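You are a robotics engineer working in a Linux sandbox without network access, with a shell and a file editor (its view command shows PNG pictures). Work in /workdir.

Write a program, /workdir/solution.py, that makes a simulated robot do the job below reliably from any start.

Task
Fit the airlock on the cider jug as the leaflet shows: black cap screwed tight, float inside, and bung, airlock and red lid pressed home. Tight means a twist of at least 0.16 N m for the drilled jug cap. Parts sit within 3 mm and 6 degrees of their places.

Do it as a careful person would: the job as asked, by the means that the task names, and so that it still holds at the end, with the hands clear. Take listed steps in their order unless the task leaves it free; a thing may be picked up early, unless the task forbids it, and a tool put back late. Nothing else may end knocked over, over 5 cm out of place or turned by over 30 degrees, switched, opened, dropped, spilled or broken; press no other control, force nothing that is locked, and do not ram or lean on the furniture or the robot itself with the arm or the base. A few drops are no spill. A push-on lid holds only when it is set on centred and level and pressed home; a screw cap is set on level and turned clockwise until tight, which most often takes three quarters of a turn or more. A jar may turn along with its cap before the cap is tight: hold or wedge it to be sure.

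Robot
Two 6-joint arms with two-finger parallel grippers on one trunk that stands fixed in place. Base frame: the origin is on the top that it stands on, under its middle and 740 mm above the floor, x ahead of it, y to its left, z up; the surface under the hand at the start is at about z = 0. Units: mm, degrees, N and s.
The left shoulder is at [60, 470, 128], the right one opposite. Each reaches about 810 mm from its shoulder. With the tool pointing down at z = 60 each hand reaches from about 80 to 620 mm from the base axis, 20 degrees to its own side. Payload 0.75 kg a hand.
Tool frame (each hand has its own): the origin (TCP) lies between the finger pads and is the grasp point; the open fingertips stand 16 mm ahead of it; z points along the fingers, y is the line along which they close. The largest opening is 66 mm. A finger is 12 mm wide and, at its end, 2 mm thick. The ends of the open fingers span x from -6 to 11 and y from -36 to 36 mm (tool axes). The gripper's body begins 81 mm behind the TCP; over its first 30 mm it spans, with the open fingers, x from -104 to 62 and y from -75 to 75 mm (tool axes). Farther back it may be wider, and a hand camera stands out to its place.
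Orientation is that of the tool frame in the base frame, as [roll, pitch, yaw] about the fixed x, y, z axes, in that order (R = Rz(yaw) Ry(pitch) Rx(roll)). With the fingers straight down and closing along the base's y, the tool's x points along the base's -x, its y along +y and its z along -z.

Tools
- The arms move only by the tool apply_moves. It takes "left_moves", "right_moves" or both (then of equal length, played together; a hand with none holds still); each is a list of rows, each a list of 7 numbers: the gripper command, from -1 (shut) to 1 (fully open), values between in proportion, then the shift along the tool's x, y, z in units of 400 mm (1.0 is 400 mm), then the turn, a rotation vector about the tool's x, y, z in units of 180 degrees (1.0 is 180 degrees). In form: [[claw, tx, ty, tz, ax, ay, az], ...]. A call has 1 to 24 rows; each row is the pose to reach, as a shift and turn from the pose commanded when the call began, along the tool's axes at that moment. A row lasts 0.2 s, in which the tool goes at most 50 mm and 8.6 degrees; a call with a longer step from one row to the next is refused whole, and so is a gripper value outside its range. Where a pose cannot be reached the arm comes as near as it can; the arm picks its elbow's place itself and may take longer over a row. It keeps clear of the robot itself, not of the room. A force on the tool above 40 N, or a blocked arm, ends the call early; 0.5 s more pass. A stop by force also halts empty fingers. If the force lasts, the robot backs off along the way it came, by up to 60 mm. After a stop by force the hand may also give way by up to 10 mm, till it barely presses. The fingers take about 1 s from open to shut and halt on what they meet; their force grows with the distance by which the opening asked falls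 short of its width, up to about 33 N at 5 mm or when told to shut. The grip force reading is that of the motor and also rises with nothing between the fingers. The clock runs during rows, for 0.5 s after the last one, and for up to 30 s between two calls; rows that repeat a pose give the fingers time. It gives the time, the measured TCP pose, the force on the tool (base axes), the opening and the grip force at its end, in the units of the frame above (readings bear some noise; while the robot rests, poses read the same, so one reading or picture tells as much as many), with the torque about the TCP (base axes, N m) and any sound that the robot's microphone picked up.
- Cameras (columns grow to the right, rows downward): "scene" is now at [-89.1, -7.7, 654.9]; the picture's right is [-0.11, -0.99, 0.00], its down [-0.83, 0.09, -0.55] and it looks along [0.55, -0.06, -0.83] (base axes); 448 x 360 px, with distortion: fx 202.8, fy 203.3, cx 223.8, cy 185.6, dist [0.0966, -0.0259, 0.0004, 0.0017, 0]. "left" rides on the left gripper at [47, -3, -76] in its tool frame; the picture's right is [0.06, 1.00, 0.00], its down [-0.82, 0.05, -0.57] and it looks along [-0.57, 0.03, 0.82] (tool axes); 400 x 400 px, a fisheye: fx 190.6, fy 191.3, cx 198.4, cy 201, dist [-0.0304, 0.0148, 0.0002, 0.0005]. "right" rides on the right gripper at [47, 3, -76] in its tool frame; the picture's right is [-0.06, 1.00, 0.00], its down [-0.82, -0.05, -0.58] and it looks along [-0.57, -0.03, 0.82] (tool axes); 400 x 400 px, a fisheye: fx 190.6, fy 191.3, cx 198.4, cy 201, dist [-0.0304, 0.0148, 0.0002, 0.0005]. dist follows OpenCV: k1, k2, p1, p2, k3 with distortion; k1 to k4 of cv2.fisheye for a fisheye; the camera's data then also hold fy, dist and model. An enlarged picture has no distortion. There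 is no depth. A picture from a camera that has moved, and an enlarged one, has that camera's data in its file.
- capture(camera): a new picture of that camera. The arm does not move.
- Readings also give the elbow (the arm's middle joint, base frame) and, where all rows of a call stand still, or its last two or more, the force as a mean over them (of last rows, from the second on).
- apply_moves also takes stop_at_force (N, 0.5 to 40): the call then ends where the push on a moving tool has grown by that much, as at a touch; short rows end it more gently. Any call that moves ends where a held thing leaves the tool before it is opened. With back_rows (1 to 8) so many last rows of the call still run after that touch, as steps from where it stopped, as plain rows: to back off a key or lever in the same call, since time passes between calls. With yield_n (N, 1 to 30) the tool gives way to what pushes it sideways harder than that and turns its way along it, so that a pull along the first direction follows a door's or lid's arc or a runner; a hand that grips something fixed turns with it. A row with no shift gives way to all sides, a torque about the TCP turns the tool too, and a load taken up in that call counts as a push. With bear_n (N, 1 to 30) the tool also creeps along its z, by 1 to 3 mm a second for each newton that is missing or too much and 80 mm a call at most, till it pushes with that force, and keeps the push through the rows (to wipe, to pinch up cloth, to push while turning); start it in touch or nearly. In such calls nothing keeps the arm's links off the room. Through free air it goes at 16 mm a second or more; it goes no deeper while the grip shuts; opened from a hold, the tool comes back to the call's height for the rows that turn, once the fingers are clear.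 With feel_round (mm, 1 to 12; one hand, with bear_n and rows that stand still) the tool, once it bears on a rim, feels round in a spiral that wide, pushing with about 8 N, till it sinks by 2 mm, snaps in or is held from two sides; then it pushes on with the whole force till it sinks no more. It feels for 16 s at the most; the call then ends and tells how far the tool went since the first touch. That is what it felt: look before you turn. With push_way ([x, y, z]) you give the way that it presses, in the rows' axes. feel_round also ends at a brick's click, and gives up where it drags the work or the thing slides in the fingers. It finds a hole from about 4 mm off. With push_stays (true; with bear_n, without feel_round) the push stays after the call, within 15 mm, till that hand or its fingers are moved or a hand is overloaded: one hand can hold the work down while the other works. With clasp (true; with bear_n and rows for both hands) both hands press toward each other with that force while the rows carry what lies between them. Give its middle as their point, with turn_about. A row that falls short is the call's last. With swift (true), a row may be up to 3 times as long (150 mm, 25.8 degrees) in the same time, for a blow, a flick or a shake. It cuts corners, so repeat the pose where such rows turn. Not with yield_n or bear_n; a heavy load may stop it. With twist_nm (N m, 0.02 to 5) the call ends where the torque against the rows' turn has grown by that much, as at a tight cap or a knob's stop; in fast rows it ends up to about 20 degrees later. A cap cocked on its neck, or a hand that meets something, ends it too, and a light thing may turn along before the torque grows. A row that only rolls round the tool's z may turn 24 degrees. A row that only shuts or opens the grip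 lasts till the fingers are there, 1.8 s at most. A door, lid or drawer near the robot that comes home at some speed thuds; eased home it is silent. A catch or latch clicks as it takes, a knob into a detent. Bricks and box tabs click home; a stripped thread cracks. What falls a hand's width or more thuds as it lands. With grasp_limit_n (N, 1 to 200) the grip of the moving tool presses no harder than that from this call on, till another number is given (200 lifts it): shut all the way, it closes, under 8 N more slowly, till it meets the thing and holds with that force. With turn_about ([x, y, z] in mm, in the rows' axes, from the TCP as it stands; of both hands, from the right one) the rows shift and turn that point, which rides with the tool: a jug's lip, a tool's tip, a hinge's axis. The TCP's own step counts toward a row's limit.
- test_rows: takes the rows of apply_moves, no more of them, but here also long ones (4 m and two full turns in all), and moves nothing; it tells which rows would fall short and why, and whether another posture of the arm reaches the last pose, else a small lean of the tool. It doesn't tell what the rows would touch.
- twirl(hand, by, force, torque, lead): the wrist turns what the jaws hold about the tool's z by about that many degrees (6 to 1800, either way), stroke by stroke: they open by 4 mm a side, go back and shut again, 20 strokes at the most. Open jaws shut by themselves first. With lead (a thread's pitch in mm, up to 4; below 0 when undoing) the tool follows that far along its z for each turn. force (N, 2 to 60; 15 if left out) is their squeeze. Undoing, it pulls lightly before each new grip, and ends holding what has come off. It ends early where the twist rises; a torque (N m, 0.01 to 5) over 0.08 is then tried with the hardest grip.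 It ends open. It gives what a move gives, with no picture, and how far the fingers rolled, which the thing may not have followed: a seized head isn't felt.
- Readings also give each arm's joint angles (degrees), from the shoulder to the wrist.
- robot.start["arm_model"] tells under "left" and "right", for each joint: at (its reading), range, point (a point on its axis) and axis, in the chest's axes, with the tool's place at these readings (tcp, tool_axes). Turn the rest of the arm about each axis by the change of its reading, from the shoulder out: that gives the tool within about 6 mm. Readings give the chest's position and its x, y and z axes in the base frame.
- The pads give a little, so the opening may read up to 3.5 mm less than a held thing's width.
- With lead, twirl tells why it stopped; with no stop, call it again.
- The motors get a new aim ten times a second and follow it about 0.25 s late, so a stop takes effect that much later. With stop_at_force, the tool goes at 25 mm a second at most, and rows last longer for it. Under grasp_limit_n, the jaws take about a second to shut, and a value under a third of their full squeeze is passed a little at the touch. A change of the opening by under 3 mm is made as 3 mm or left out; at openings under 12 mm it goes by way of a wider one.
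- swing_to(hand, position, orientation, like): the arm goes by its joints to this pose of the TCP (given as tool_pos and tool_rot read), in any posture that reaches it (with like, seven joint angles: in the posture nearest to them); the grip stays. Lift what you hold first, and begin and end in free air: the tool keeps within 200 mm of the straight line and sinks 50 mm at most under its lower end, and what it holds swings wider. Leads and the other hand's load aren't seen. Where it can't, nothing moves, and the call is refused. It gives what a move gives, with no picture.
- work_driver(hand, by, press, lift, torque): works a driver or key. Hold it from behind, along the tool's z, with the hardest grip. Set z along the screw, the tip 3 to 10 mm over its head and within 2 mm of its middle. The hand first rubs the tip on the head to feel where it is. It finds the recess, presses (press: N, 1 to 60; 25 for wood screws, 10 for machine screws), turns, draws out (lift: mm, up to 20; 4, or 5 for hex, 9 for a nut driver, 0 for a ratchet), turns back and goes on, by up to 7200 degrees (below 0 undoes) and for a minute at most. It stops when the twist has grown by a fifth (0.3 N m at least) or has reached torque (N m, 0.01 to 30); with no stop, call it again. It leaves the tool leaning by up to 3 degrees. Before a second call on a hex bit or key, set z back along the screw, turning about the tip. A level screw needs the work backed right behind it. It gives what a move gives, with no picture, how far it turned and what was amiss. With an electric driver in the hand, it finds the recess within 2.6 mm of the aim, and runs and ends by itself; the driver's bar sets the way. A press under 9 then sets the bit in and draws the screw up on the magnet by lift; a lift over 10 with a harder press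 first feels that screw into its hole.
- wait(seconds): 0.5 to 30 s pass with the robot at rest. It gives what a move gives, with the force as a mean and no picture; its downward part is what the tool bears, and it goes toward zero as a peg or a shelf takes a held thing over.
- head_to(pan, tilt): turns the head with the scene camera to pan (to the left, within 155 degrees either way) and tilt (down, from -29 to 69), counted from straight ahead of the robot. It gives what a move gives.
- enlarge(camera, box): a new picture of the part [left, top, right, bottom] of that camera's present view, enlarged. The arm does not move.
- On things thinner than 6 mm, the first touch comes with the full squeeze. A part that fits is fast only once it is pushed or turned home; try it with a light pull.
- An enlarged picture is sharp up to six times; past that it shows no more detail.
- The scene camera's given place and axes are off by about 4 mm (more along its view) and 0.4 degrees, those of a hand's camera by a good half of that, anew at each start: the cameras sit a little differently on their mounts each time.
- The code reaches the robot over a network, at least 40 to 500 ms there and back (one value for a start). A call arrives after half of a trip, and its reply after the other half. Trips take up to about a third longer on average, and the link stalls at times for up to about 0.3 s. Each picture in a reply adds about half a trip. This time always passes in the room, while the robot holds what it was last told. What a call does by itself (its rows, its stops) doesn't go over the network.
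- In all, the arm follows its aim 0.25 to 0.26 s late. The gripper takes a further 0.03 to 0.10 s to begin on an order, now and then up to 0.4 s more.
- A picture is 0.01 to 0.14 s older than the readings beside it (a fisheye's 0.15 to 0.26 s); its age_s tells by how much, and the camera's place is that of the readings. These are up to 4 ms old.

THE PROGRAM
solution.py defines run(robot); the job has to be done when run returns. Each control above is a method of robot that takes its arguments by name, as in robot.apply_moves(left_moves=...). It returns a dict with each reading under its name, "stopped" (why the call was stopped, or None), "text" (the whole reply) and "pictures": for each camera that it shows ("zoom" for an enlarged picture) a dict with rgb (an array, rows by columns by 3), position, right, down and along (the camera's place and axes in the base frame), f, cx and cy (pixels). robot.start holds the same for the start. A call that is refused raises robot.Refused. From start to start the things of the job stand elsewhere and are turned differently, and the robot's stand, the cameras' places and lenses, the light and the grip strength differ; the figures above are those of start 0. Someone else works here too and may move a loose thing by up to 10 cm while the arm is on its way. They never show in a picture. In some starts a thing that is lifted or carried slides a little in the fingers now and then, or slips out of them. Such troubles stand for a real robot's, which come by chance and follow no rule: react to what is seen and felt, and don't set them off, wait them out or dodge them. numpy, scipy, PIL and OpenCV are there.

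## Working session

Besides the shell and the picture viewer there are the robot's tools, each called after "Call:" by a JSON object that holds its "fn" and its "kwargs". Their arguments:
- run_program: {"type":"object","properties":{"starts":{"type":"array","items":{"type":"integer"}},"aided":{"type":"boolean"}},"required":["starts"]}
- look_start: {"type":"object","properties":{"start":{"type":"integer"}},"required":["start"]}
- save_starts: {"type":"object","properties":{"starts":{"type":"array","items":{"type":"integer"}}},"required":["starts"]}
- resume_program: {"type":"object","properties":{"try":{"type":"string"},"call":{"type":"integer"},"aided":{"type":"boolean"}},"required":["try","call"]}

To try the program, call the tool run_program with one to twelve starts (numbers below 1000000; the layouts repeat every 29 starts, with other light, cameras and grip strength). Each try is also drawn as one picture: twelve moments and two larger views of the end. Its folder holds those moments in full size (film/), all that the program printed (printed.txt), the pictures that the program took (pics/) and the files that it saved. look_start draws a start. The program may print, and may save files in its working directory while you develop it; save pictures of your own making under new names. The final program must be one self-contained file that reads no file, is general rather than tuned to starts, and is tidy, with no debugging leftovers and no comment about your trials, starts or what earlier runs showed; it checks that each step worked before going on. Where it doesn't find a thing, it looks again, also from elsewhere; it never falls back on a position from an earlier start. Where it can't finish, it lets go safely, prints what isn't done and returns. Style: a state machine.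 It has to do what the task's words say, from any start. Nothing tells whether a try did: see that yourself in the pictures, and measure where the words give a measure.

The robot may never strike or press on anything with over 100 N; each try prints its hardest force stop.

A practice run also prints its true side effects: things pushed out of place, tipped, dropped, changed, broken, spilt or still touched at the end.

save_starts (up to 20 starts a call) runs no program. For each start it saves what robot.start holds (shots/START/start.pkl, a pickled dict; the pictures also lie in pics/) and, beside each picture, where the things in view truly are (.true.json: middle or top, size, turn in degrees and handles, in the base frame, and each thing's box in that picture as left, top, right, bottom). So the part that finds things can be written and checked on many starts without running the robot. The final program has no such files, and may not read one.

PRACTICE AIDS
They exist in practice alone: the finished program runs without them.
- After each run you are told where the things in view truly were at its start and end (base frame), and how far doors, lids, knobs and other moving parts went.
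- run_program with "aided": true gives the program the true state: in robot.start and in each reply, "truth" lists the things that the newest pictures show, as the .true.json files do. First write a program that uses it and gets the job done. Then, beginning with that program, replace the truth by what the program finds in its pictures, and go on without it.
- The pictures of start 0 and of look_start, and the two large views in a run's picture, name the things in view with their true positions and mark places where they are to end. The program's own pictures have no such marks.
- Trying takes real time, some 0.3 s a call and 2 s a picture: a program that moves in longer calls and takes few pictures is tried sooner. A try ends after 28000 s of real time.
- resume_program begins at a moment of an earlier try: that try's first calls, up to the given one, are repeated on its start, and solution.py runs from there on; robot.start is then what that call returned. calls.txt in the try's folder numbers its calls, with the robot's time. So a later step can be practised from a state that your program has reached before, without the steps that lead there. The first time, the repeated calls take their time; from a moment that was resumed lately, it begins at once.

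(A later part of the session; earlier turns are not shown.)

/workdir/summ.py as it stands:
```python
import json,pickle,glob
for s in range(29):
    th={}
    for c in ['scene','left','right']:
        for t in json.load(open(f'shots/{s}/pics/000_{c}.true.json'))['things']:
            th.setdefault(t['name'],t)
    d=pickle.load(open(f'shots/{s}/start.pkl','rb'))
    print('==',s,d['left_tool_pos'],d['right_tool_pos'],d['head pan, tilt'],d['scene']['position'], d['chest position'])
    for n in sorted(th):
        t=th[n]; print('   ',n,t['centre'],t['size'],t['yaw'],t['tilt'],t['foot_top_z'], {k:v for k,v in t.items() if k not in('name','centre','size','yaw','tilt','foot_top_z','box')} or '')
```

```bash
cd /workdir; sed -i "s/d\['scene'\]/d['pictures']['scene']/" summ.py; python3 summ.py
```

```text
== 0 [290.6, 202.9, 329.2] [284.4, -47.0, 294.8] [-6.2, 56.3] [-89.1  -7.7 654.9] [-0.0, -0.0, 127.9]
    airlock [158.0, -282.0, 18.0] [36.0, 36.0, 96.0] 76.0 90 [0.0, 36.0] 
    airlock block [200.0, -120.0, 13.0] [70.0, 70.0, 26.0] -90.0 0 [0.0, 26.0] 
    airlock float [357.0, -224.0, 18.0] [24.0, 24.0, 36.0] 42.0 0 [0.0, 36.0] 
    airlock lid [167.0, 106.0, 7.0] [42.0, 42.0, 13.0] 0.0 0 [0.0, 13.0] 
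    cider jug [387.0, 188.0, 116.0] [126.0, 126.0, 232.0] 100.0 0 [0.0, 232.0] 
    drilled jug cap [92.0, 63.0, 8.0] [42.0, 42.0, 16.0] -71.0 0 [0.0, 16.0] 
    leaflet [591.0, 428.0, 133.0] [420.0, 193.0, 265.0] -91.0 0 [0.0, 265.0] 
    rubber bung [268.0, 137.0, 13.0] [27.0, 27.0, 26.0] -5.0 0 [0.0, 26.0] 
== 1 [284.5, 211.5, 294.8] [300.4, -469.6, 323.7] [-0.3, 56.5] [-8.870e+01 -3.000e-01  6.547e+02] [-0.0, -0.0, 128.0]
    airlock [243.0, -36.0, 18.0] [36.0, 36.0, 96.0] -72.0 90 [0.0, 36.0] 
    airlock block [200.0, -220.0, 13.0] [70.0, 70.0, 26.0] -90.0 0 [0.0, 26.0] 
    airlock float [349.0, -230.0, 18.0] [24.0, 24.0, 36.0] 119.0 0 [0.0, 36.0] 
    airlock lid [293.0, -358.0, 7.0] [42.0, 42.0, 13.0] -168.0 0 [0.0, 13.0] 
    cider jug [323.0, 226.0, 116.0] [126.0, 126.0, 232.0] -66.0 0 [0.0, 232.0] 
    drilled jug cap [332.0, -29.0, 8.0] [42.0, 42.0, 16.0] -14.0 0 [0.0, 16.0] 
    leaflet [554.0, 332.0, 133.0] [420.0, 193.0, 265.0] -83.0 0 [0.0, 265.0] 
    rubber bung [129.0, -106.0, 13.0] [27.0, 27.0, 26.0] -95.0 0 [0.0, 26.0] 
    scrumpy bottle [640.0, -550.0, 125.0] [68.0, 68.0, 250.0] -76.0 0 [0.0, 250.0] 
== 2 [259.3, 128.9, 294.4] [300.1, -471.0, 324.1] [-7.5, 64.4] [-98.6  -8.1 645.5] [-0.2, 0.1, 128.1]
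    airlock [391.0, -50.0, 18.0] [36.0, 36.0, 96.0] 152.0 90 [0.0, 36.0] 
    airlock block [250.0, -170.0, 13.0] [70.0, 70.0, 26.0] -90.0 0 [0.0, 26.0] 
    airlock float [383.0, -295.0, 18.0] [24.0, 24.0, 36.0] 93.0 0 [0.0, 36.0] 
    airlock lid [344.0, -128.0, 7.0] [42.0, 42.0, 13.0] 171.0 0 [0.0, 13.0] 
    cider jug [227.0, 29.0, 116.0] [126.0, 126.0, 232.0] -30.0 0 [0.0, 232.0] 
    drilled jug cap [313.0, 171.0, 8.0] [42.0, 42.0, 16.0] -130.0 0 [0.0, 16.0] 
    leaflet [583.0, 254.0, 133.0] [420.0, 193.0, 265.0] -88.0 0 [0.0, 265.0] 
    rubber bung [242.0, 161.0, 13.0] [27.0, 27.0, 26.0] -126.0 0 [0.0, 26.0] 
== 3 [291.3, 301.6, 295.7] [300.4, -470.2, 324.3] [-0.9, 53.0] [-85.   -1.2 659.2] [-0.2, -0.0, 128.2]
    airlock [142.0, -1.0, 18.0] [36.0, 36.0, 96.0] 180.0 90 [0.0, 36.0] 
    airlock float [198.0, 63.0, 18.0] [24.0, 24.0, 36.0] -62.0 0 [0.0, 36.0] 
    airlock lid [415.0, -277.0, 7.0] [42.0, 42.0, 13.0] -111.0 0 [0.0, 13.0] 
    cider jug [460.0, 28.0, 116.0] [126.0, 126.0, 232.0] -165.0 0 [0.0, 232.0] 
    drilled jug cap [272.0, 374.0, 8.0] [42.0, 42.0, 16.0] -114.0 0 [0.0, 16.0] 
    leaflet [603.0, 442.0, 133.0] [420.0, 193.0, 265.0] -98.0 0 [0.0, 265.0] 
    rubber bung [160.0, 127.0, 13.0] [27.0, 27.0, 26.0] 56.0 0 [0.0, 26.0] 
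    scrumpy bottle [670.0, -550.0, 125.0] [68.0, 68.0, 250.0] -101.0 0 [0.0, 250.0] 
== 4 [284.5, 50.1, 293.4] [258.1, -129.4, 294.8] [-4.1, 51.3] [-83.6  -5.5 661.4] [-0.0, 0.1, 127.9]
    airlock [249.0, 6.0, 18.0] [36.0, 36.0, 96.0] -149.0 90 [0.0, 36.0] 
    airlock block [250.0, -170.0, 13.0] [70.0, 70.0, 26.0] -90.0 0 [0.0, 26.0] 
    airlock float [219.0, -400.0, 18.0] [24.0, 24.0, 36.0] 158.0 0 [0.0, 36.0] 
    airlock lid [344.0, -305.0, 7.0] [42.0, 42.0, 13.0] -74.0 0 [0.0, 13.0] 
    cider jug [441.0, -160.0, 116.0] [126.0, 126.0, 232.0] -167.0 0 [0.0, 232.0] 
    drilled jug cap [433.0, 55.0, 8.0] [42.0, 42.0, 16.0] 30.0 0 [0.0, 16.0] 
    rubber bung [182.0, 294.0, 13.0] [27.0, 27.0, 26.0] 81.0 0 [0.0, 26.0] 
== 5 [396.7, 469.9, 288.9] [307.3, -284.3, 296.0] [-7.2, 54.4] [-87.1  -9.2 657.4] [0.0, 0.1, 128.1]
    airlock [334.0, -287.0, 18.0] [36.0, 36.0, 96.0] 87.0 90 [0.0, 36.0] 
    airlock block [250.0, -270.0, 13.0] [70.0, 70.0, 26.0] -90.0 0 [0.0, 26.0] 
    airlock float [386.0, -265.0, 18.0] [24.0, 24.0, 36.0] 150.0 0 [0.0, 36.0] 
    airlock lid [457.0, -298.0, 7.0] [42.0, 42.0, 13.0] -6.0 0 [0.0, 13.0] 
    cider jug [330.0, -114.0, 116.0] [126.0, 126.0, 232.0] -161.0 0 [0.0, 232.0] 
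    drilled jug cap [301.0, 79.0, 8.0] [42.0, 42.0, 16.0] -154.0 0 [0.0, 16.0] 
    leaflet [647.0, 232.0, 133.0] [420.0, 193.0, 265.0] -91.0 0 [0.0, 265.0] 
    rubber bung [447.0, 92.0, 13.0] [27.0, 27.0, 26.0] -125.0 0 [0.0, 26.0] 
== 6 [289.0, 204.2, 294.9] [300.1, -470.1, 324.1] [-1.3, 57.7] [-90.1  -1.6 653.2] [-0.1, -0.1, 127.9]
    airlock [92.0, -250.0, 18.0] [36.0, 36.0, 96.0] -145.0 90 [0.0, 36.0] 
    airlock block [250.0, -120.0, 13.0] [70.0, 70.0, 26.0] -90.0 0 [0.0, 26.0] 
    airlock float [163.0, 33.0, 18.0] [24.0, 24.0, 36.0] 67.0 0 [0.0, 36.0] 
    airlock lid [357.0, -51.0, 7.0] [42.0, 42.0, 13.0] -104.0 0 [0.0, 13.0] 
    cider jug [359.0, 108.0, 116.0] [126.0, 126.0, 232.0] -147.0 0 [0.0, 232.0] 
    drilled jug cap [271.0, 317.0, 8.0] [42.0, 42.0, 16.0] -45.0 0 [0.0, 16.0] 
    leaflet [607.0, 446.0, 133.0] [420.0, 193.0, 265.0] -100.0 0 [0.0, 265.0] 
    rubber bung [336.0, 401.0, 13.0] [27.0, 27.0, 26.0] -17.0 0 [0.0, 26.0] 
    scrumpy bottle [670.0, -550.0, 125.0] [68.0, 68.0, 250.0] -101.0 0 [0.0, 250.0] 
== 7 [275.2, 315.9, 337.7] [300.4, -470.1, 324.2] [20.0, 50.8] [-87.7  26.3 662. ] [0.0, 0.2, 127.9]
    airlock [146.0, 138.0, 18.0] [36.0, 36.0, 96.0] -121.0 90 [0.0, 36.0] 
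    airlock float [240.0, 97.0, 18.0] [24.0, 24.0, 36.0] -143.0 0 [0.0, 36.0] 
    airlock lid [144.0, 7.0, 7.0] [42.0, 42.0, 13.0] 67.0 0 [0.0, 13.0] 
    cider jug [363.0, 101.0, 116.0] [126.0, 126.0, 232.0] -25.0 0 [0.0, 232.0] 
    drilled jug cap [186.0, 290.0, 8.0] [42.0, 42.0, 16.0] 66.0 0 [0.0, 16.0] 
    leaflet [549.0, 419.0, 133.0] [420.0, 193.0, 265.0] -88.0 0 [0.0, 265.0] 
    rubber bung [106.0, 289.0, 13.0] [27.0, 27.0, 26.0] -78.0 0 [0.0, 26.0] 
    scrumpy bottle [670.0, -500.0, 125.0] [68.0, 68.0, 250.0] -101.0 0 [0.0, 250.0] 
== 8 [279.3, 73.4, 293.6] [260.2, -124.9, 295.1] [-1.4, 58.2] [-90.6  -1.6 652.6] [0.2, 0.2, 127.8]
    airlock [168.0, 50.0, 18.0] [36.0, 36.0, 96.0] -134.0 90 [0.0, 36.0] 
    airlock block [200.0, -70.0, 13.0] [70.0, 70.0, 26.0] -90.0 0 [0.0, 26.0] 
    airlock float [127.0, -96.0, 18.0] [24.0, 24.0, 36.0] 36.0 0 [0.0, 36.0] 
    airlock lid [90.0, -228.0, 7.0] [42.0, 42.0, 13.0] -49.0 0 [0.0, 13.0] 
    cider jug [356.0, -164.0, 116.0] [126.0, 126.0, 232.0] 41.0 0 [0.0, 232.0] 
    drilled jug cap [262.0, 139.0, 8.0] [42.0, 42.0, 16.0] -102.0 0 [0.0, 16.0] 
    rubber bung [84.0, 175.0, 13.0] [27.0, 27.0, 26.0] 103.0 0 [0.0, 26.0] 
== 9 [266.7, 112.9, 294.0] [273.3, -90.3, 294.0] [-0.3, 59.7] [-9.240e+01 -4.000e-01  6.508e+02] [0.0, 0.1, 128.1]
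    airlock [185.0, -335.0, 18.0] [36.0, 36.0, 96.0] -117.0 90 [0.0, 36.0] 
    airlock block [200.0, -170.0, 13.0] [70.0, 70.0, 26.0] -90.0 0 [0.0, 26.0] 
    airlock float [257.0, -94.0, 18.0] [24.0, 24.0, 36.0] -145.0 0 [0.0, 36.0] 
    airlock lid [78.0, -69.0, 7.0] [42.0, 42.0, 13.0] -7.0 0 [0.0, 13.0] 
    cider jug [296.0, 18.0, 116.0] [126.0, 126.0, 232.0] 78.0 0 [0.0, 232.0] 
    drilled jug cap [273.0, 351.0, 8.0] [42.0, 42.0, 16.0] 158.0 0 [0.0, 16.0] 
    leaflet [567.0, 221.0, 133.0] [420.0, 193.0, 265.0] -79.0 0 [0.0, 265.0] 
    rubber bung [303.0, 128.0, 13.0] [27.0, 27.0, 26.0] 57.0 0 [0.0, 26.0] 
== 10 [302.8, 183.7, 294.7] [282.8, -55.9, 293.3] [-0.2, 57.6] [-9.000e+01 -2.000e-01  6.533e+02] [-0.0, -0.1, 128.1]
    airlock [492.0, -299.0, 18.0] [36.0, 36.0, 96.0] 58.0 90 [0.0, 36.0] 
    airlock block [250.0, -270.0, 13.0] [70.0, 70.0, 26.0] -90.0 0 [0.0, 26.0] 
    airlock float [105.0, -284.0, 18.0] [24.0, 24.0, 36.0] 46.0 0 [0.0, 36.0] 
    airlock lid [309.0, -138.0, 7.0] [42.0, 42.0, 13.0] 60.0 0 [0.0, 13.0] 
    cider jug [319.0, 154.0, 116.0] [126.0, 126.0, 232.0] 67.0 0 [0.0, 232.0] 
    drilled jug cap [125.0, 127.0, 8.0] [42.0, 42.0, 16.0] 148.0 0 [0.0, 16.0] 
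    leaflet [582.0, 69.0, 133.0] [420.0, 193.0, 265.0] -83.0 0 [0.0, 265.0] 
    rubber bung [107.0, -43.0, 13.0] [27.0, 27.0, 26.0] 19.0 0 [0.0, 26.0] 
== 11 [262.4, 122.0, 294.1] [261.3, -123.5, 294.2] [-2.4, 57.8] [-90.   -2.8 652.9] [-0.0, 0.1, 128.1]
    airlock [159.0, 8.0, 18.0] [36.0, 36.0, 96.0] 37.0 90 [0.0, 36.0] 
    airlock block [250.0, -220.0, 13.0] [70.0, 70.0, 26.0] -90.0 0 [0.0, 26.0] 
    airlock float [318.0, -68.0, 18.0] [24.0, 24.0, 36.0] 141.0 0 [0.0, 36.0] 
    airlock lid [277.0, -328.0, 7.0] [42.0, 42.0, 13.0] -97.0 0 [0.0, 13.0] 
    cider jug [430.0, 54.0, 116.0] [126.0, 126.0, 232.0] -19.0 0 [0.0, 232.0] 
    drilled jug cap [199.0, -136.0, 8.0] [42.0, 42.0, 16.0] -67.0 0 [0.0, 16.0] 
    leaflet [630.0, 199.0, 133.0] [420.0, 193.0, 265.0] -90.0 0 [0.0, 265.0] 
    rubber bung [60.0, 140.0, 13.0] [27.0, 27.0, 26.0] -144.0 0 [0.0, 26.0] 
== 12 [305.0, 179.4, 295.2] [300.7, -469.8, 324.2] [8.4, 58.9] [-92.1  10.  651.8] [-0.0, 0.1, 128.0]
    airlock [335.0, 85.0, 18.0] [36.0, 36.0, 96.0] 15.0 90 [0.0, 36.0] 
    airlock block [250.0, -170.0, 13.0] [70.0, 70.0, 26.0] -90.0 0 [0.0, 26.0] 
    airlock float [141.0, -211.0, 18.0] [24.0, 24.0, 36.0] -169.0 0 [0.0, 36.0] 
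    airlock lid [264.0, -14.0, 7.0] [42.0, 42.0, 13.0] 46.0 0 [0.0, 13.0] 
    cider jug [425.0, -59.0, 116.0] [126.0, 126.0, 232.0] 136.0 0 [0.0, 232.0] 
    drilled jug cap [197.0, 253.0, 8.0] [42.0, 42.0, 16.0] -163.0 0 [0.0, 16.0] 
    leaflet [613.0, 340.0, 133.0] [420.0, 193.0, 265.0] -105.0 0 [0.0, 265.0] 
    rubber bung [105.0, -9.0, 13.0] [27.0, 27.0, 26.0] 160.0 0 [0.0, 26.0] 
== 13 [322.1, 441.0, 296.4] [300.3, -470.4, 324.1] [5.1, 54.1] [-86.5   6.6 657.9] [-0.0, -0.2, 128.1]
    airlock [225.0, 69.0, 18.0] [36.0, 36.0, 96.0] -58.0 90 [0.0, 36.0] 
    airlock block [200.0, -170.0, 13.0] [70.0, 70.0, 26.0] -90.0 0 [0.0, 26.0] 
    airlock float [194.0, -53.0, 18.0] [24.0, 24.0, 36.0] -4.0 0 [0.0, 36.0] 
    airlock lid [289.0, -105.0, 7.0] [42.0, 42.0, 13.0] 5.0 0 [0.0, 13.0] 
    cider jug [374.0, 158.0, 116.0] [126.0, 126.0, 232.0] 145.0 0 [0.0, 232.0] 
    drilled jug cap [148.0, 185.0, 8.0] [42.0, 42.0, 16.0] 124.0 0 [0.0, 16.0] 
    leaflet [610.0, 319.0, 133.0] [420.0, 193.0, 265.0] -90.0 0 [0.0, 265.0] 
    rubber bung [241.0, 210.0, 13.0] [27.0, 27.0, 26.0] 82.0 0 [0.0, 26.0] 
    scrumpy bottle [640.0, -500.0, 125.0] [68.0, 68.0, 250.0] -76.0 0 [0.0, 250.0] 
== 14 [258.0, 130.8, 294.3] [279.1, -71.8, 293.5] [15.4, 49.6] [-84.6  20.8 663.7] [0.0, 0.1, 127.9]
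    airlock [408.0, -47.0, 18.0] [36.0, 36.0, 96.0] 67.0 90 [0.0, 36.0] 
    airlock block [250.0, -220.0, 13.0] [70.0, 70.0, 26.0] -90.0 0 [0.0, 26.0] 
    airlock float [234.0, -110.0, 18.0] [24.0, 24.0, 36.0] 131.0 0 [0.0, 36.0] 
    airlock lid [415.0, -169.0, 7.0] [42.0, 42.0, 13.0] 29.0 0 [0.0, 13.0] 
    cider jug [369.0, 113.0, 116.0] [126.0, 126.0, 232.0] 3.0 0 [0.0, 232.0] 
    drilled jug cap [264.0, -45.0, 8.0] [42.0, 42.0, 16.0] -157.0 0 [0.0, 16.0] 
    leaflet [605.0, 146.0, 133.0] [420.0, 193.0, 265.0] -85.0 0 [0.0, 265.0] 
    rubber bung [265.0, 218.0, 13.0] [27.0, 27.0, 26.0] -130.0 0 [0.0, 26.0] 
== 15 [310.9, 281.2, 295.5] [300.2, -470.1, 324.1] [11.5, 53.4] [-87.   14.9 658.6] [0.0, -0.2, 128.0]
    airlock [271.0, -46.0, 18.0] [36.0, 36.0, 96.0] -3.0 90 [0.0, 36.0] 
    airlock float [246.0, -280.0, 18.0] [24.0, 24.0, 36.0] 152.0 0 [0.0, 36.0] 
    airlock lid [517.0, -68.0, 7.0] [42.0, 42.0, 13.0] -93.0 0 [0.0, 13.0] 
    cider jug [247.0, 96.0, 116.0] [126.0, 126.0, 232.0] -18.0 0 [0.0, 232.0] 
    drilled jug cap [88.0, 212.0, 8.0] [42.0, 42.0, 16.0] -139.0 0 [0.0, 16.0] 
    leaflet [540.0, 263.0, 133.0] [420.0, 193.0, 265.0] -95.0 0 [0.0, 265.0] 
    rubber bung [355.0, 268.0, 13.0] [27.0, 27.0, 26.0] 16.0 0 [0.0, 26.0] 
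    scrumpy bottle [670.0, -550.0, 125.0] [68.0, 68.0, 250.0] -101.0 0 [0.0, 250.0] 
== 16 [254.0, 386.9, 371.1] [299.9, -470.5, 323.8] [4.2, 62.9] [-96.4   4.6 647.2] [0.1, -0.0, 128.0]
    airlock [68.0, 144.0, 18.0] [36.0, 36.0, 96.0] 4.0 90 [0.0, 36.0] 
    airlock float [232.0, -262.0, 18.0] [24.0, 24.0, 36.0] 177.0 0 [0.0, 36.0] 
    airlock lid [202.0, -11.0, 7.0] [42.0, 42.0, 13.0] -10.0 0 [0.0, 13.0] 
    cider jug [321.0, 67.0, 116.0] [126.0, 126.0, 232.0] 168.0 0 [0.0, 232.0] 
    drilled jug cap [138.0, 290.0, 8.0] [42.0, 42.0, 16.0] -71.0 0 [0.0, 16.0] 
    leaflet [482.0, 425.0, 133.0] [420.0, 193.0, 265.0] -78.0 0 [0.0, 265.0] 
    rubber bung [292.0, 326.0, 13.0] [27.0, 27.0, 26.0] 108.0 0 [0.0, 26.0] 
    scrumpy bottle [570.0, -550.0, 125.0] [68.0, 68.0, 250.0] -101.0 0 [0.0, 250.0] 
== 17 [300.4, 188.4, 294.8] [279.1, -71.6, 293.8] [15.7, 57.0] [-92.   19.2 654.1] [-0.0, -0.0, 128.0]
    airlock [309.0, -172.0, 18.0] [36.0, 36.0, 96.0] 78.0 90 [0.0, 36.0] 
    airlock block [250.0, -20.0, 13.0] [70.0, 70.0, 26.0] -90.0 0 [0.0, 26.0] 
    airlock float [227.0, -181.0, 18.0] [24.0, 24.0, 36.0] -100.0 0 [0.0, 36.0] 
    airlock lid [390.0, -149.0, 7.0] [42.0, 42.0, 13.0] -115.0 0 [0.0, 13.0] 
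    cider jug [369.0, 131.0, 116.0] [126.0, 126.0, 232.0] 117.0 0 [0.0, 232.0] 
    drilled jug cap [181.0, 173.0, 8.0] [42.0, 42.0, 16.0] -69.0 0 [0.0, 16.0] 
    rubber bung [352.0, 408.0, 13.0] [27.0, 27.0, 26.0] 47.0 0 [0.0, 26.0] 
== 18 [300.3, 471.1, 323.9] [277.7, -349.4, 351.8] [-17.5, 60.7] [-96.6 -20.  649.7] [-0.0, -0.0, 128.0]
    airlock [219.0, -382.0, 18.0] [36.0, 36.0, 96.0] -135.0 90 [0.0, 36.0] 
    airlock block [200.0, -220.0, 13.0] [70.0, 70.0, 26.0] -90.0 0 [0.0, 26.0] 
    airlock float [227.0, 43.0, 18.0] [24.0, 24.0, 36.0] 54.0 0 [0.0, 36.0] 
    airlock lid [159.0, -98.0, 7.0] [42.0, 42.0, 13.0] -120.0 0 [0.0, 13.0] 
    cider jug [339.0, -64.0, 116.0] [126.0, 126.0, 232.0] -104.0 0 [0.0, 232.0] 
    drilled jug cap [116.0, 5.0, 8.0] [42.0, 42.0, 16.0] -7.0 0 [0.0, 16.0] 
    leaflet [507.0, 390.0, 133.0] [420.0, 193.0, 265.0] -92.0 0 [0.0, 265.0] 
    rubber bung [152.0, 143.0, 13.0] [27.0, 27.0, 26.0] 98.0 0 [0.0, 26.0] 
== 19 [274.2, 91.4, 294.0] [304.2, -180.3, 294.3] [2.3, 53.3] [-85.4   3.  658.9] [0.1, -0.0, 128.0]
    airlock [91.0, -137.0, 18.0] [36.0, 36.0, 96.0] -133.0 90 [0.0, 36.0] 
    airlock block [250.0, -220.0, 13.0] [70.0, 70.0, 26.0] -90.0 0 [0.0, 26.0] 
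    airlock float [186.0, -153.0, 18.0] [24.0, 24.0, 36.0] -146.0 0 [0.0, 36.0] 
    airlock lid [345.0, -231.0, 7.0] [42.0, 42.0, 13.0] -61.0 0 [0.0, 13.0] 
    cider jug [325.0, -22.0, 116.0] [126.0, 126.0, 232.0] 15.0 0 [0.0, 232.0] 
    drilled jug cap [149.0, 95.0, 8.0] [42.0, 42.0, 16.0] 154.0 0 [0.0, 16.0] 
    leaflet [556.0, 165.0, 133.0] [420.0, 193.0, 265.0] -89.0 0 [0.0, 265.0] 
    rubber bung [330.0, 281.0, 13.0] [27.0, 27.0, 26.0] -140.0 0 [0.0, 26.0] 
== 20 [297.0, 451.9, 296.4] [300.2, -469.5, 323.8] [-9.9, 66.6] [-101.7  -10.2  643.3] [-0.1, -0.0, 128.1]
    airlock [105.0, 61.0, 18.0] [36.0, 36.0, 96.0] 82.0 90 [0.0, 36.0] 
    airlock block [200.0, -170.0, 13.0] [70.0, 70.0, 26.0] -90.0 0 [0.0, 26.0] 
    airlock float [184.0, -352.0, 18.0] [24.0, 24.0, 36.0] -57.0 0 [0.0, 36.0] 
    airlock lid [50.0, -103.0, 7.0] [42.0, 42.0, 13.0] 172.0 0 [0.0, 13.0] 
    cider jug [261.0, 58.0, 116.0] [126.0, 126.0, 232.0] 6.0 0 [0.0, 232.0] 
    drilled jug cap [70.0, 214.0, 8.0] [42.0, 42.0, 16.0] 126.0 0 [0.0, 16.0] 
    leaflet [548.0, 186.0, 133.0] [420.0, 193.0, 265.0] -83.0 0 [0.0, 265.0] 
    rubber bung [282.0, 196.0, 13.0] [27.0, 27.0, 26.0] 11.0 0 [0.0, 26.0] 
    scrumpy bottle [640.0, -500.0, 125.0] [68.0, 68.0, 250.0] -76.0 0 [0.0, 250.0] 
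== 21 [296.2, 194.3, 315.4] [282.1, -58.4, 293.3] [2.3, 53.4] [-85.7   3.  658.6] [0.0, -0.0, 127.9]
    airlock [277.0, -109.0, 18.0] [36.0, 36.0, 96.0] -99.0 90 [0.0, 36.0] 
    airlock block [250.0, -220.0, 13.0] [70.0, 70.0, 26.0] -90.0 0 [0.0, 26.0] 
    airlock float [355.0, -54.0, 18.0] [24.0, 24.0, 36.0] 4.0 0 [0.0, 36.0] 
    airlock lid [348.0, -181.0, 7.0] [42.0, 42.0, 13.0] 74.0 0 [0.0, 13.0] 
    cider jug [386.0, 78.0, 116.0] [126.0, 126.0, 232.0] 16.0 0 [0.0, 232.0] 
    drilled jug cap [192.0, 76.0, 8.0] [42.0, 42.0, 16.0] -146.0 0 [0.0, 16.0] 
    leaflet [630.0, 162.0, 133.0] [420.0, 193.0, 265.0] -93.0 0 [0.0, 265.0] 
    rubber bung [193.0, 220.0, 13.0] [27.0, 27.0, 26.0] 93.0 0 [0.0, 26.0] 
== 22 [349.0, 460.5, 296.2] [300.3, -470.6, 324.0] [20.2, 57.5] [-94.2  24.2 653.5] [0.1, 0.1, 128.0]
    airlock [163.0, 26.0, 18.0] [36.0, 36.0, 96.0] 35.0 90 [0.0, 36.0] 
    airlock float [315.0, -172.0, 18.0] [24.0, 24.0, 36.0] 13.0 0 [0.0, 36.0] 
    airlock lid [93.0, -103.0, 7.0] [42.0, 42.0, 13.0] -61.0 0 [0.0, 13.0] 
    cider jug [333.0, 111.0, 116.0] [126.0, 126.0, 232.0] -84.0 0 [0.0, 232.0] 
    drilled jug cap [68.0, 182.0, 8.0] [42.0, 42.0, 16.0] -135.0 0 [0.0, 16.0] 
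    leaflet [568.0, 376.0, 133.0] [420.0, 193.0, 265.0] -85.0 0 [0.0, 265.0] 
    rubber bung [415.0, 236.0, 13.0] [27.0, 27.0, 26.0] 51.0 0 [0.0, 26.0] 
    scrumpy bottle [620.0, -550.0, 125.0] [68.0, 68.0, 250.0] -101.0 0 [0.0, 250.0] 
== 23 [396.1, 468.7, 289.5] [288.4, -303.9, 296.1] [-25.9, 59.1] [-98.6 -29.9 651.5] [-0.1, 0.1, 128.2]
    airlock [399.0, 101.0, 18.0] [36.0, 36.0, 96.0] 97.0 90 [0.0, 36.0] 
    airlock block [250.0, -220.0, 13.0] [70.0, 70.0, 26.0] -90.0 0 [0.0, 26.0] 
    airlock float [397.0, -134.0, 18.0] [24.0, 24.0, 36.0] -133.0 0 [0.0, 36.0] 
    airlock lid [217.0, 61.0, 7.0] [42.0, 42.0, 13.0] -1.0 0 [0.0, 13.0] 
    cider jug [377.0, -375.0, 116.0] [126.0, 126.0, 232.0] -166.0 0 [0.0, 232.0] 
    drilled jug cap [151.0, 149.0, 8.0] [42.0, 42.0, 16.0] -166.0 0 [0.0, 16.0] 
    leaflet [647.0, 274.0, 133.0] [420.0, 193.0, 265.0] -86.0 0 [0.0, 265.0] 
    rubber bung [340.0, -49.0, 13.0] [27.0, 27.0, 26.0] 180.0 0 [0.0, 26.0] 
== 24 [271.3, 100.4, 293.8] [310.2, -169.2, 294.4] [-3.0, 62.4] [-95.7  -3.4 647.6] [-0.0, -0.0, 128.1]
    airlock [357.0, -227.0, 18.0] [36.0, 36.0, 96.0] 111.0 90 [0.0, 36.0] 
    airlock block [150.0, -220.0, 13.0] [70.0, 70.0, 26.0] -90.0 0 [0.0, 26.0] 
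    airlock float [305.0, -136.0, 18.0] [24.0, 24.0, 36.0] 115.0 0 [0.0, 36.0] 
    airlock lid [270.0, -282.0, 7.0] [42.0, 42.0, 13.0] 40.0 0 [0.0, 13.0] 
    cider jug [190.0, 18.0, 116.0] [126.0, 126.0, 232.0] 64.0 0 [0.0, 232.0] 
    drilled jug cap [327.0, 152.0, 8.0] [42.0, 42.0, 16.0] -52.0 0 [0.0, 16.0] 
    leaflet [531.0, 223.0, 133.0] [420.0, 193.0, 265.0] -82.0 0 [0.0, 265.0] 
    rubber bung [100.0, 225.0, 13.0] [27.0, 27.0, 26.0] -127.0 0 [0.0, 26.0] 
== 25 [304.6, 287.5, 327.4] [300.5, -469.9, 324.1] [8.7, 62.0] [-95.8   9.8 648.2] [0.0, 0.1, 128.0]
    airlock [277.0, -355.0, 18.0] [36.0, 36.0, 96.0] -80.0 90 [0.0, 36.0] 
    airlock float [47.0, -95.0, 18.0] [24.0, 24.0, 36.0] 84.0 0 [0.0, 36.0] 
    airlock lid [114.0, -299.0, 7.0] [42.0, 42.0, 13.0] -121.0 0 [0.0, 13.0] 
    cider jug [246.0, 326.0, 116.0] [126.0, 126.0, 232.0] 127.0 0 [0.0, 232.0] 
    drilled jug cap [200.0, 142.0, 8.0] [42.0, 42.0, 16.0] -102.0 0 [0.0, 16.0] 
    leaflet [557.0, 361.0, 133.0] [420.0, 193.0, 265.0] -91.0 0 [0.0, 265.0] 
    rubber bung [321.0, 36.0, 13.0] [27.0, 27.0, 26.0] 63.0 0 [0.0, 26.0] 
    scrumpy bottle [590.0, -500.0, 125.0] [68.0, 68.0, 250.0] -76.0 0 [0.0, 250.0] 
== 26 [284.0, 52.7, 293.7] [340.4, -295.8, 295.0] [3.5, 60.7] [-93.7   4.1 649.6] [0.0, 0.0, 127.9]
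    airlock [375.0, -145.0, 18.0] [36.0, 36.0, 96.0] 87.0 90 [0.0, 36.0] 
    airlock block [200.0, -270.0, 13.0] [70.0, 70.0, 26.0] -90.0 0 [0.0, 26.0] 
    airlock float [317.0, -51.0, 18.0] [24.0, 24.0, 36.0] 12.0 0 [0.0, 36.0] 
    airlock lid [364.0, -275.0, 7.0] [42.0, 42.0, 13.0] 124.0 0 [0.0, 13.0] 
    cider jug [169.0, -128.0, 116.0] [126.0, 126.0, 232.0] -175.0 0 [0.0, 232.0] 
    drilled jug cap [221.0, 112.0, 8.0] [42.0, 42.0, 16.0] 109.0 0 [0.0, 16.0] 
    leaflet [572.0, 115.0, 133.0] [420.0, 193.0, 265.0] -80.0 0 [0.0, 265.0] 
    rubber bung [301.0, -103.0, 13.0] [27.0, 27.0, 26.0] 108.0 0 [0.0, 26.0] 
== 27 [275.1, 90.5, 294.0] [264.7, -114.8, 293.7] [-20.4, 53.8] [-90.6 -25.8 658.1] [-0.1, 0.0, 128.0]
    airlock [475.0, -230.0, 18.0] [36.0, 36.0, 96.0] 77.0 90 [0.0, 36.0] 
    airlock block [250.0, -220.0, 13.0] [70.0, 70.0, 26.0] -90.0 0 [0.0, 26.0] 
    airlock float [261.0, -304.0, 18.0] [24.0, 24.0, 36.0] 94.0 0 [0.0, 36.0] 
    airlock lid [56.0, -134.0, 7.0] [42.0, 42.0, 13.0] 69.0 0 [0.0, 13.0] 
    cider jug [332.0, -14.0, 116.0] [126.0, 126.0, 232.0] -162.0 0 [0.0, 232.0] 
    drilled jug cap [399.0, 133.0, 8.0] [42.0, 42.0, 16.0] 74.0 0 [0.0, 16.0] 
    leaflet [591.0, 222.0, 133.0] [420.0, 193.0, 265.0] -102.0 0 [0.0, 265.0] 
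    rubber bung [122.0, 49.0, 13.0] [27.0, 27.0, 26.0] 29.0 0 [0.0, 26.0] 
== 28 [396.5, 468.8, 287.6] [276.9, -220.9, 295.4] [-12.8, 66.7] [-102.4  -13.   643.2] [-0.0, 0.1, 128.0]
    airlock [317.0, -299.0, 18.0] [36.0, 36.0, 96.0] 65.0 90 [0.0, 36.0] 
    airlock block [150.0, -220.0, 13.0] [70.0, 70.0, 26.0] -90.0 0 [0.0, 26.0] 
    airlock float [-4.0, -252.0, 18.0] [24.0, 24.0, 36.0] 46.0 0 [0.0, 36.0] 
    airlock lid [284.0, -194.0, 7.0] [42.0, 42.0, 13.0] -106.0 0 [0.0, 13.0] 
    cider jug [261.0, -6.0, 116.0] [126.0, 126.0, 232.0] 84.0 0 [0.0, 232.0] 
    drilled jug cap [148.0, -64.0, 8.0] [42.0, 42.0, 16.0] -69.0 0 [0.0, 16.0] 
    leaflet [461.0, 305.0, 133.0] [420.0, 193.0, 265.0] -95.0 0 [0.0, 265.0] 
    rubber bung [289.0, 122.0, 13.0] [27.0, 27.0, 26.0] -156.0 0 [0.0, 26.0] 
```

View /workdir/pics/scenes0.png

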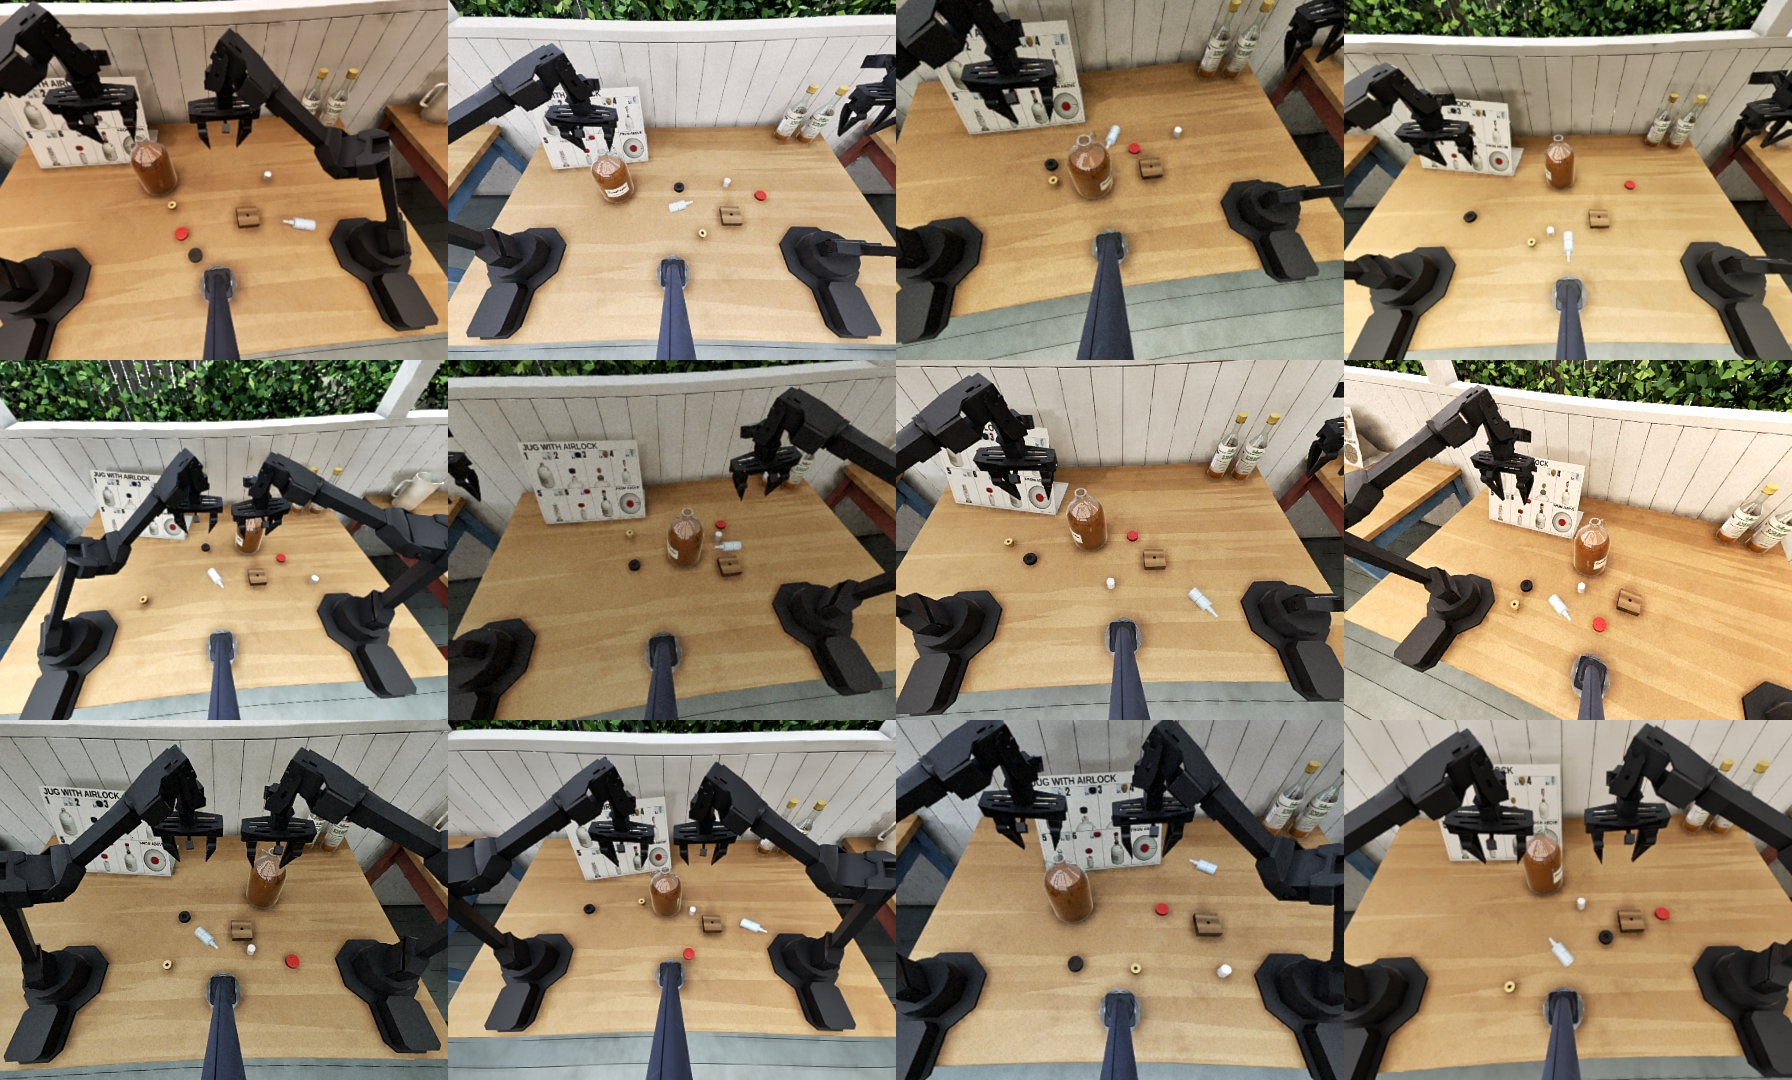

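```bash
cd /workdir; cat > solution.py <<'E'
import numpy as np, pickle
from PIL import Image
def proj(p,X):
    d=np.array(X,float)-p['position']; x,y,z=d@p['right'],d@p['down'],d@p['along']
    x/=z;y/=z;r2=x*x+y*y;k=p['dist'];s=1+k[0]*r2+k[1]*r2*r2
    return p['cx']+p['f']*x*s,p['cy']+p['fy']*y*s
def run(robot):
    p=robot.start['pictures']['scene']
    def z(name,box):
        r=robot.enlarge(camera='scene',box=[int(b) for b in box])
        q=r['pictures']['zoom']
        print(name,box,{a:(b.shape if a=='rgb' else b) for a,b in q.items()}, r['clock'])
        Image.fromarray(q['rgb']).save(name+'.png')
    z('leaf',[62,75,202,170])
    z('leaf1',[68,85,138,135]);z('leaf2',[128,85,198,135]);z('leaf3',[72,120,142,170]);z('leaf4',[130,118,200,168])
    for t in robot.start['truth']:
        print(t)
        u,v=proj(p,t['centre'])
        h=40 if 'jug' == t['name'][-3:] else 20
        if t['name']!='leaflet': z(t['name'].replace(' ','_'),[u-h,v-h,u+h,v+h])
    print(robot.start['text'])
    print([m for m in dir(robot) if not m.startswith('_')])
E
```

```text
(no output)
```

Call:
{"fn": "run_program", "kwargs": {"starts": [5], "aided": true}}

```text
start 5: the program crashed; ended at 1 s after 1 calls; force stops 0; side effects: none; picture: runs/004_start5/film.png
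truly, at the start (base frame, mm): cider jug middle [330.0, -114.0, 116.0], turned -161.0 degrees; airlock float middle [386.0, -265.0, 18.0], turned 150.0 degrees; drilled jug cap middle [301.0, 79.0, 8.0], turned -154.0 degrees; rubber bung middle [447.0, 92.0, 13.0], turned -125.0 degrees; airlock middle [334.0, -287.0, 18.0], turned 87.0 degrees; airlock lid middle [457.0, -298.0, 7.0], turned -6.0 degrees; airlock block middle [250.0, -270.0, 13.0], turned -90.0 degrees; leaflet middle [647.0, 232.0, 133.0], turned -91.0 degrees
truly, at the end (base frame, mm): cider jug middle [330.0, -114.0, 116.0], turned -161.0 degrees; airlock float middle [386.0, -265.0, 18.0], turned 150.0 degrees; drilled jug cap middle [301.0, 79.0, 8.0], turned -154.0 degrees; rubber bung middle [447.0, 92.0, 13.0], turned -125.0 degrees; airlock middle [334.0, -287.0, 18.0], turned 87.0 degrees; airlock lid middle [457.0, -298.0, 7.0], turned -6.0 degrees; airlock block middle [250.0, -270.0, 13.0], turned -90.0 degrees; leaflet middle [647.0, 232.0, 133.0], turned -91.0 degrees
Traceback (most recent call last):
  File "solution.py", line 14, in run
    z('leaf',[62,75,202,170])
    ~^^^^^^^^^^^^^^^^^^^^^^^^
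  File "solution.py", line 12, in z
    print(name,box,{a:(b.shape if a=='rgb' else b) for a,b in q.items()}, r['clock'])
                                                                          ~^^^^^^^^^
KeyError: 'clock'
```

```bash
cd /workdir; sed -i "s/, r\['clock'\])/, r['text'])/" solution.py
```

```text
(no output)
```

Call:
{"fn": "run_program", "kwargs": {"starts": [5], "aided": true}}

```text
start 5: the program ran to its end; ended at 9 s after 12 calls; force stops 0; side effects: none; picture: runs/005_start5/film.png
truly, at the start (base frame, mm): cider jug middle [330.0, -114.0, 116.0], turned -161.0 degrees; airlock float middle [386.0, -265.0, 18.0], turned 150.0 degrees; drilled jug cap middle [301.0, 79.0, 8.0], turned -154.0 degrees; rubber bung middle [447.0, 92.0, 13.0], turned -125.0 degrees; airlock middle [334.0, -287.0, 18.0], turned 87.0 degrees; airlock lid middle [457.0, -298.0, 7.0], turned -6.0 degrees; airlock block middle [250.0, -270.0, 13.0], turned -90.0 degrees; leaflet middle [647.0, 232.0, 133.0], turned -91.0 degrees
truly, at the end (base frame, mm): cider jug middle [330.0, -114.0, 116.0], turned -161.0 degrees; airlock float middle [386.0, -265.0, 18.0], turned 150.0 degrees; drilled jug cap middle [301.0, 79.0, 8.0], turned -154.0 degrees; rubber bung middle [447.0, 92.0, 13.0], turned -125.0 degrees; airlock middle [334.0, -287.0, 18.0], turned 87.0 degrees; airlock lid middle [457.0, -298.0, 7.0], turned -6.0 degrees; airlock block middle [250.0, -270.0, 13.0], turned -90.0 degrees; leaflet middle [647.0, 232.0, 133.0], turned -91.0 degrees
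': 90, 'foot_top_z': [0.0, 36.0]}
airlock [np.float64(259.9271539426935), np.float64(166.7169530457943), np.float64(299.9271539426935), np.float64(206.7169530457943)] {'position': array([-87.1,  -9.3, 657.4]), 'right': array([-0.1258, -0.9921,  0.    ]), 'down': array([-0.8064,  0.1022, -0.5825]), 'along': array([ 0.5779, -0.0733, -0.8128]), 'f': 1769.6, 'cx': -268.0, 'cy': 175.6, 'age_s': 0.079, 'rgb': (358, 448, 3)} 9.02 times; it has an f, cx and cy of its own
{'name': 'airlock lid', 'centre': [457.0, -298.0, 7.0], 'size': [42.0, 42.0, 13.0], 'yaw': -6.0, 'tilt': 0, 'foot_top_z': [0.0, 13.0]}
airlock_lid [np.float64(253.59417442112164), np.float64(145.0927594025369), np.float64(293.59417442112164), np.float64(185.0927594025369)] {'position': array([-87.1,  -9.3, 657.4]), 'right': array([-0.1258, -0.9921,  0.    ]), 'down': array([-0.8064,  0.1022, -0.5825]), 'along': array([ 0.5779, -0.0733, -0.8128]), 'f': 1776.6, 'cx': -216.7, 'cy': 364.0, 'age_s': 0.073, 'rgb': (358, 448, 3)} 9.06 times; it has an f, cx and cy of its own
{'name': 'airlock block', 'centre': [250.0, -270.0, 13.0], 'size': [70.0, 70.0, 26.0], 'yaw': -90.0, 'tilt': 0, 'foot_top_z': [0.0, 26.0]}
airlock_block [np.float64(261.8127747113831), np.float64(186.2632365418864), np.float64(301.8127747113831), np.float64(226.2632365418864)] {'position': array([-87.1,  -9.3, 657.4]), 'right': array([-0.1258, -0.9921,  0.    ]), 'down': array([-0.8064,  0.1022, -0.5825]), 'along': array([ 0.5779, -0.0733, -0.8128]), 'f': 1776.6, 'cx': -287.4, 'cy': -3.6, 'age_s': 0.077, 'rgb': (358, 448, 3)} 9.06 times; it has an f, cx and cy of its own
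{'name': 'leaflet', 'centre': [647.0, 232.0, 133.0], 'size': [420.0, 193.0, 265.0], 'yaw': -91.0, 'tilt': 0, 'foot_top_z': [0.0, 265.0]}
clock: 0.0
left_tool_pos: [396.7, 469.9, 288.9]
left_tool_rot: [179.9, -1.1, 179.7]
left_wrist_force: [0.9, 1.0, 0.1]
left_wrist_torque: [0.0, -0.01, 0.0]
left_opening: 66.1
left_finger_force: 0.1
left_joint angles: [0.1, -2.6, 0.0, 81.4, -0.1, 102.4, -0.3]
left_elbow: [105.8, 470.1, 430.1]
right_tool_pos: [307.3, -284.3, 296.0]
right_tool_rot: [-179.5, -0.8, -179.9]
right_wrist_force: [-0.3, -0.7, 1.1]
right_wrist_torque: [-0.02, 0.04, 0.0]
right_opening: 66.1
right_finger_force: 0.1
right_joint angles: [36.9, -7.6, 0.0, 85.6, 0.1, 103.0, 36.7]
right_elbow: [75.0, -458.0, 433.0]
chest position: [0.0, 0.1, 128.1]
chest axes: [[1.0, -0.0004, 0.0], [0.0004, 1.0, 0.0], [0.0, 0.0, 1.0]]
head pan, tilt: [-7.2, 54.4]
['Refused', 'start']
```

```bash
cd /workdir; ls -R runs/005_start5 | head -70; cat runs/005_start5/calls.txt; head -c 1500 runs/005_start5/printed.txt
```

```text
runs/005_start5:
airlock.png
airlock_block.png
airlock_float.png
airlock_lid.png
calls.txt
cider_jug.png
drilled_jug_cap.png
film
film.png
leaf.png
leaf1.png
leaf2.png
leaf3.png
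leaf4.png
pics
printed.txt
rubber_bung.png
solution.py

runs/005_start5/film:
00_0s.png
01_0s.png
02_0s.png
03_5s.png
04_5s.png
05_5s.png
06_5s.png
07_5s.png
08_5s.png
09_9s.png
10_9s.png
11_9s.png

runs/005_start5/pics:
000_left.json
000_left.png
000_right.json
000_right.png
000_scene.json
000_scene.png
001_zoom.json
001_zoom.png
002_zoom.json
002_zoom.png
003_zoom.json
003_zoom.png
004_zoom.json
004_zoom.png
005_zoom.json
005_zoom.png
006_zoom.json
006_zoom.png
007_zoom.json
007_zoom.png
008_zoom.json
008_zoom.png
010_zoom.json
010_zoom.png
011_zoom.json
011_zoom.png
012_zoom.json
012_zoom.png
013_zoom.json
013_zoom.png
1 0.2 s enlarge
2 0.9 s enlarge
3 1.7 s enlarge
4 2.4 s enlarge
5 3.1 s enlarge
6 3.8 s enlarge
7 4.5 s enlarge
8 5.2 s enlarge
9 6.0 s enlarge
10 6.7 s enlarge
11 7.5 s enlarge
12 8.2 s enlarge
leaf [62, 75, 202, 170] {'position': array([-87.1,  -9.3, 657.4]), 'right': array([-0.1257, -0.9921,  0.    ]), 'down': array([-0.8064,  0.1022, -0.5825]), 'along': array([ 0.5779, -0.0733, -0.8128]), 'f': 659.5, 'cx': 519.7, 'cy': 384.8, 'age_s': 0.075, 'rgb': (358, 448, 3)} 3.36 times; it has an f, cx and cy of its own
leaf1 [68, 85, 138, 135] {'position': array([-87.1,  -9.3, 657.4]), 'right': array([-0.1258, -0.9921,  0.    ]), 'down': array([-0.8064,  0.1022, -0.5825]), 'along': array([ 0.5779, -0.0733, -0.8128]), 'f': 1337.2, 'cx': 1014.2, 'cy': 673.9, 'age_s': 0.093, 'rgb': (358, 448, 3)} 6.82 times; it has an f, cx and cy of its own
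leaf2 [128, 85, 198, 135] {'position': array([-87.1,  -9.3, 657.4]), 'right': array([-0.1258, -0.9921,  0.    ]), 'down': array([-0.8064,  0.1022, -0.5825]), 'along': array([ 0.5779, -0.0733, -0.8128]), 'f': 1286.5, 'cx': 613.7, 'cy': 662.4, 'age_s': 0.078, 'rgb': (358, 448, 3)} 6.56 times; it has an f, cx and cy of its own
leaf3 [72, 120, 142, 170] {'position': array([-87.1,  -9.3, 657.4]), 'right': array([-0.1258, -0.9921,  0.    ]), 'down': array([-0.8064,  0.1022, -0.5825]), 'along': array([ 0.5779, -0.0733, -0.8128]), 'f': 1338.8, 'cx': 994.0, 'cy': 448.4, 'age_s': 0.085, 'rgb': (358, 448, 3)} 6.82 times; it has an f, cx and cy of its own
leaf4 [130, 118, 200, 168] {'position': array([-87.1,  -9.3, 657.4]), 'right': array([-0.1258, -0.9921,  0.    ]), 'down': array([-0.8064,  0.1022, -0.5825]), 'along': array([ 0.5779, -0.0733, -0.812
```

```bash
cd /workdir; cat > mont.py <<'E'
import sys
from PIL import Image, ImageDraw
def mont(files,out,cols=3,scale=1.0):
    ims=[Image.open(f).convert('RGB') for f in files]
    ims=[i.resize((int(i.width*scale),int(i.height*scale)),Image.LANCZOS) for i in ims]
    w=max(i.width for i in ims);h=max(i.height for i in ims)
    M=Image.new('RGB',(w*cols,h*((len(ims)+cols-1)//cols)))
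    for k,i in enumerate(ims):
        ImageDraw.Draw(i).text((2,2),files[k].split('/')[-1][:-4],fill=(0,255,255))
        M.paste(i,(w*(k%cols),h*(k//cols)))
    M.save(out)
if __name__=='__main__':
    mont(sys.argv[4:],sys.argv[1],int(sys.argv[2]),float(sys.argv[3]))
E
cd runs/005_start5; python3 ../../mont.py ../../pics/m.png 2 1.8 leaf1.png leaf2.png leaf3.png leaf4.png;  python3 ../../mont.py ../../pics/m2.png 4 1 leaf.png cider_jug.png airlock*.png drilled* rubber*
```

```text
(no output)
```

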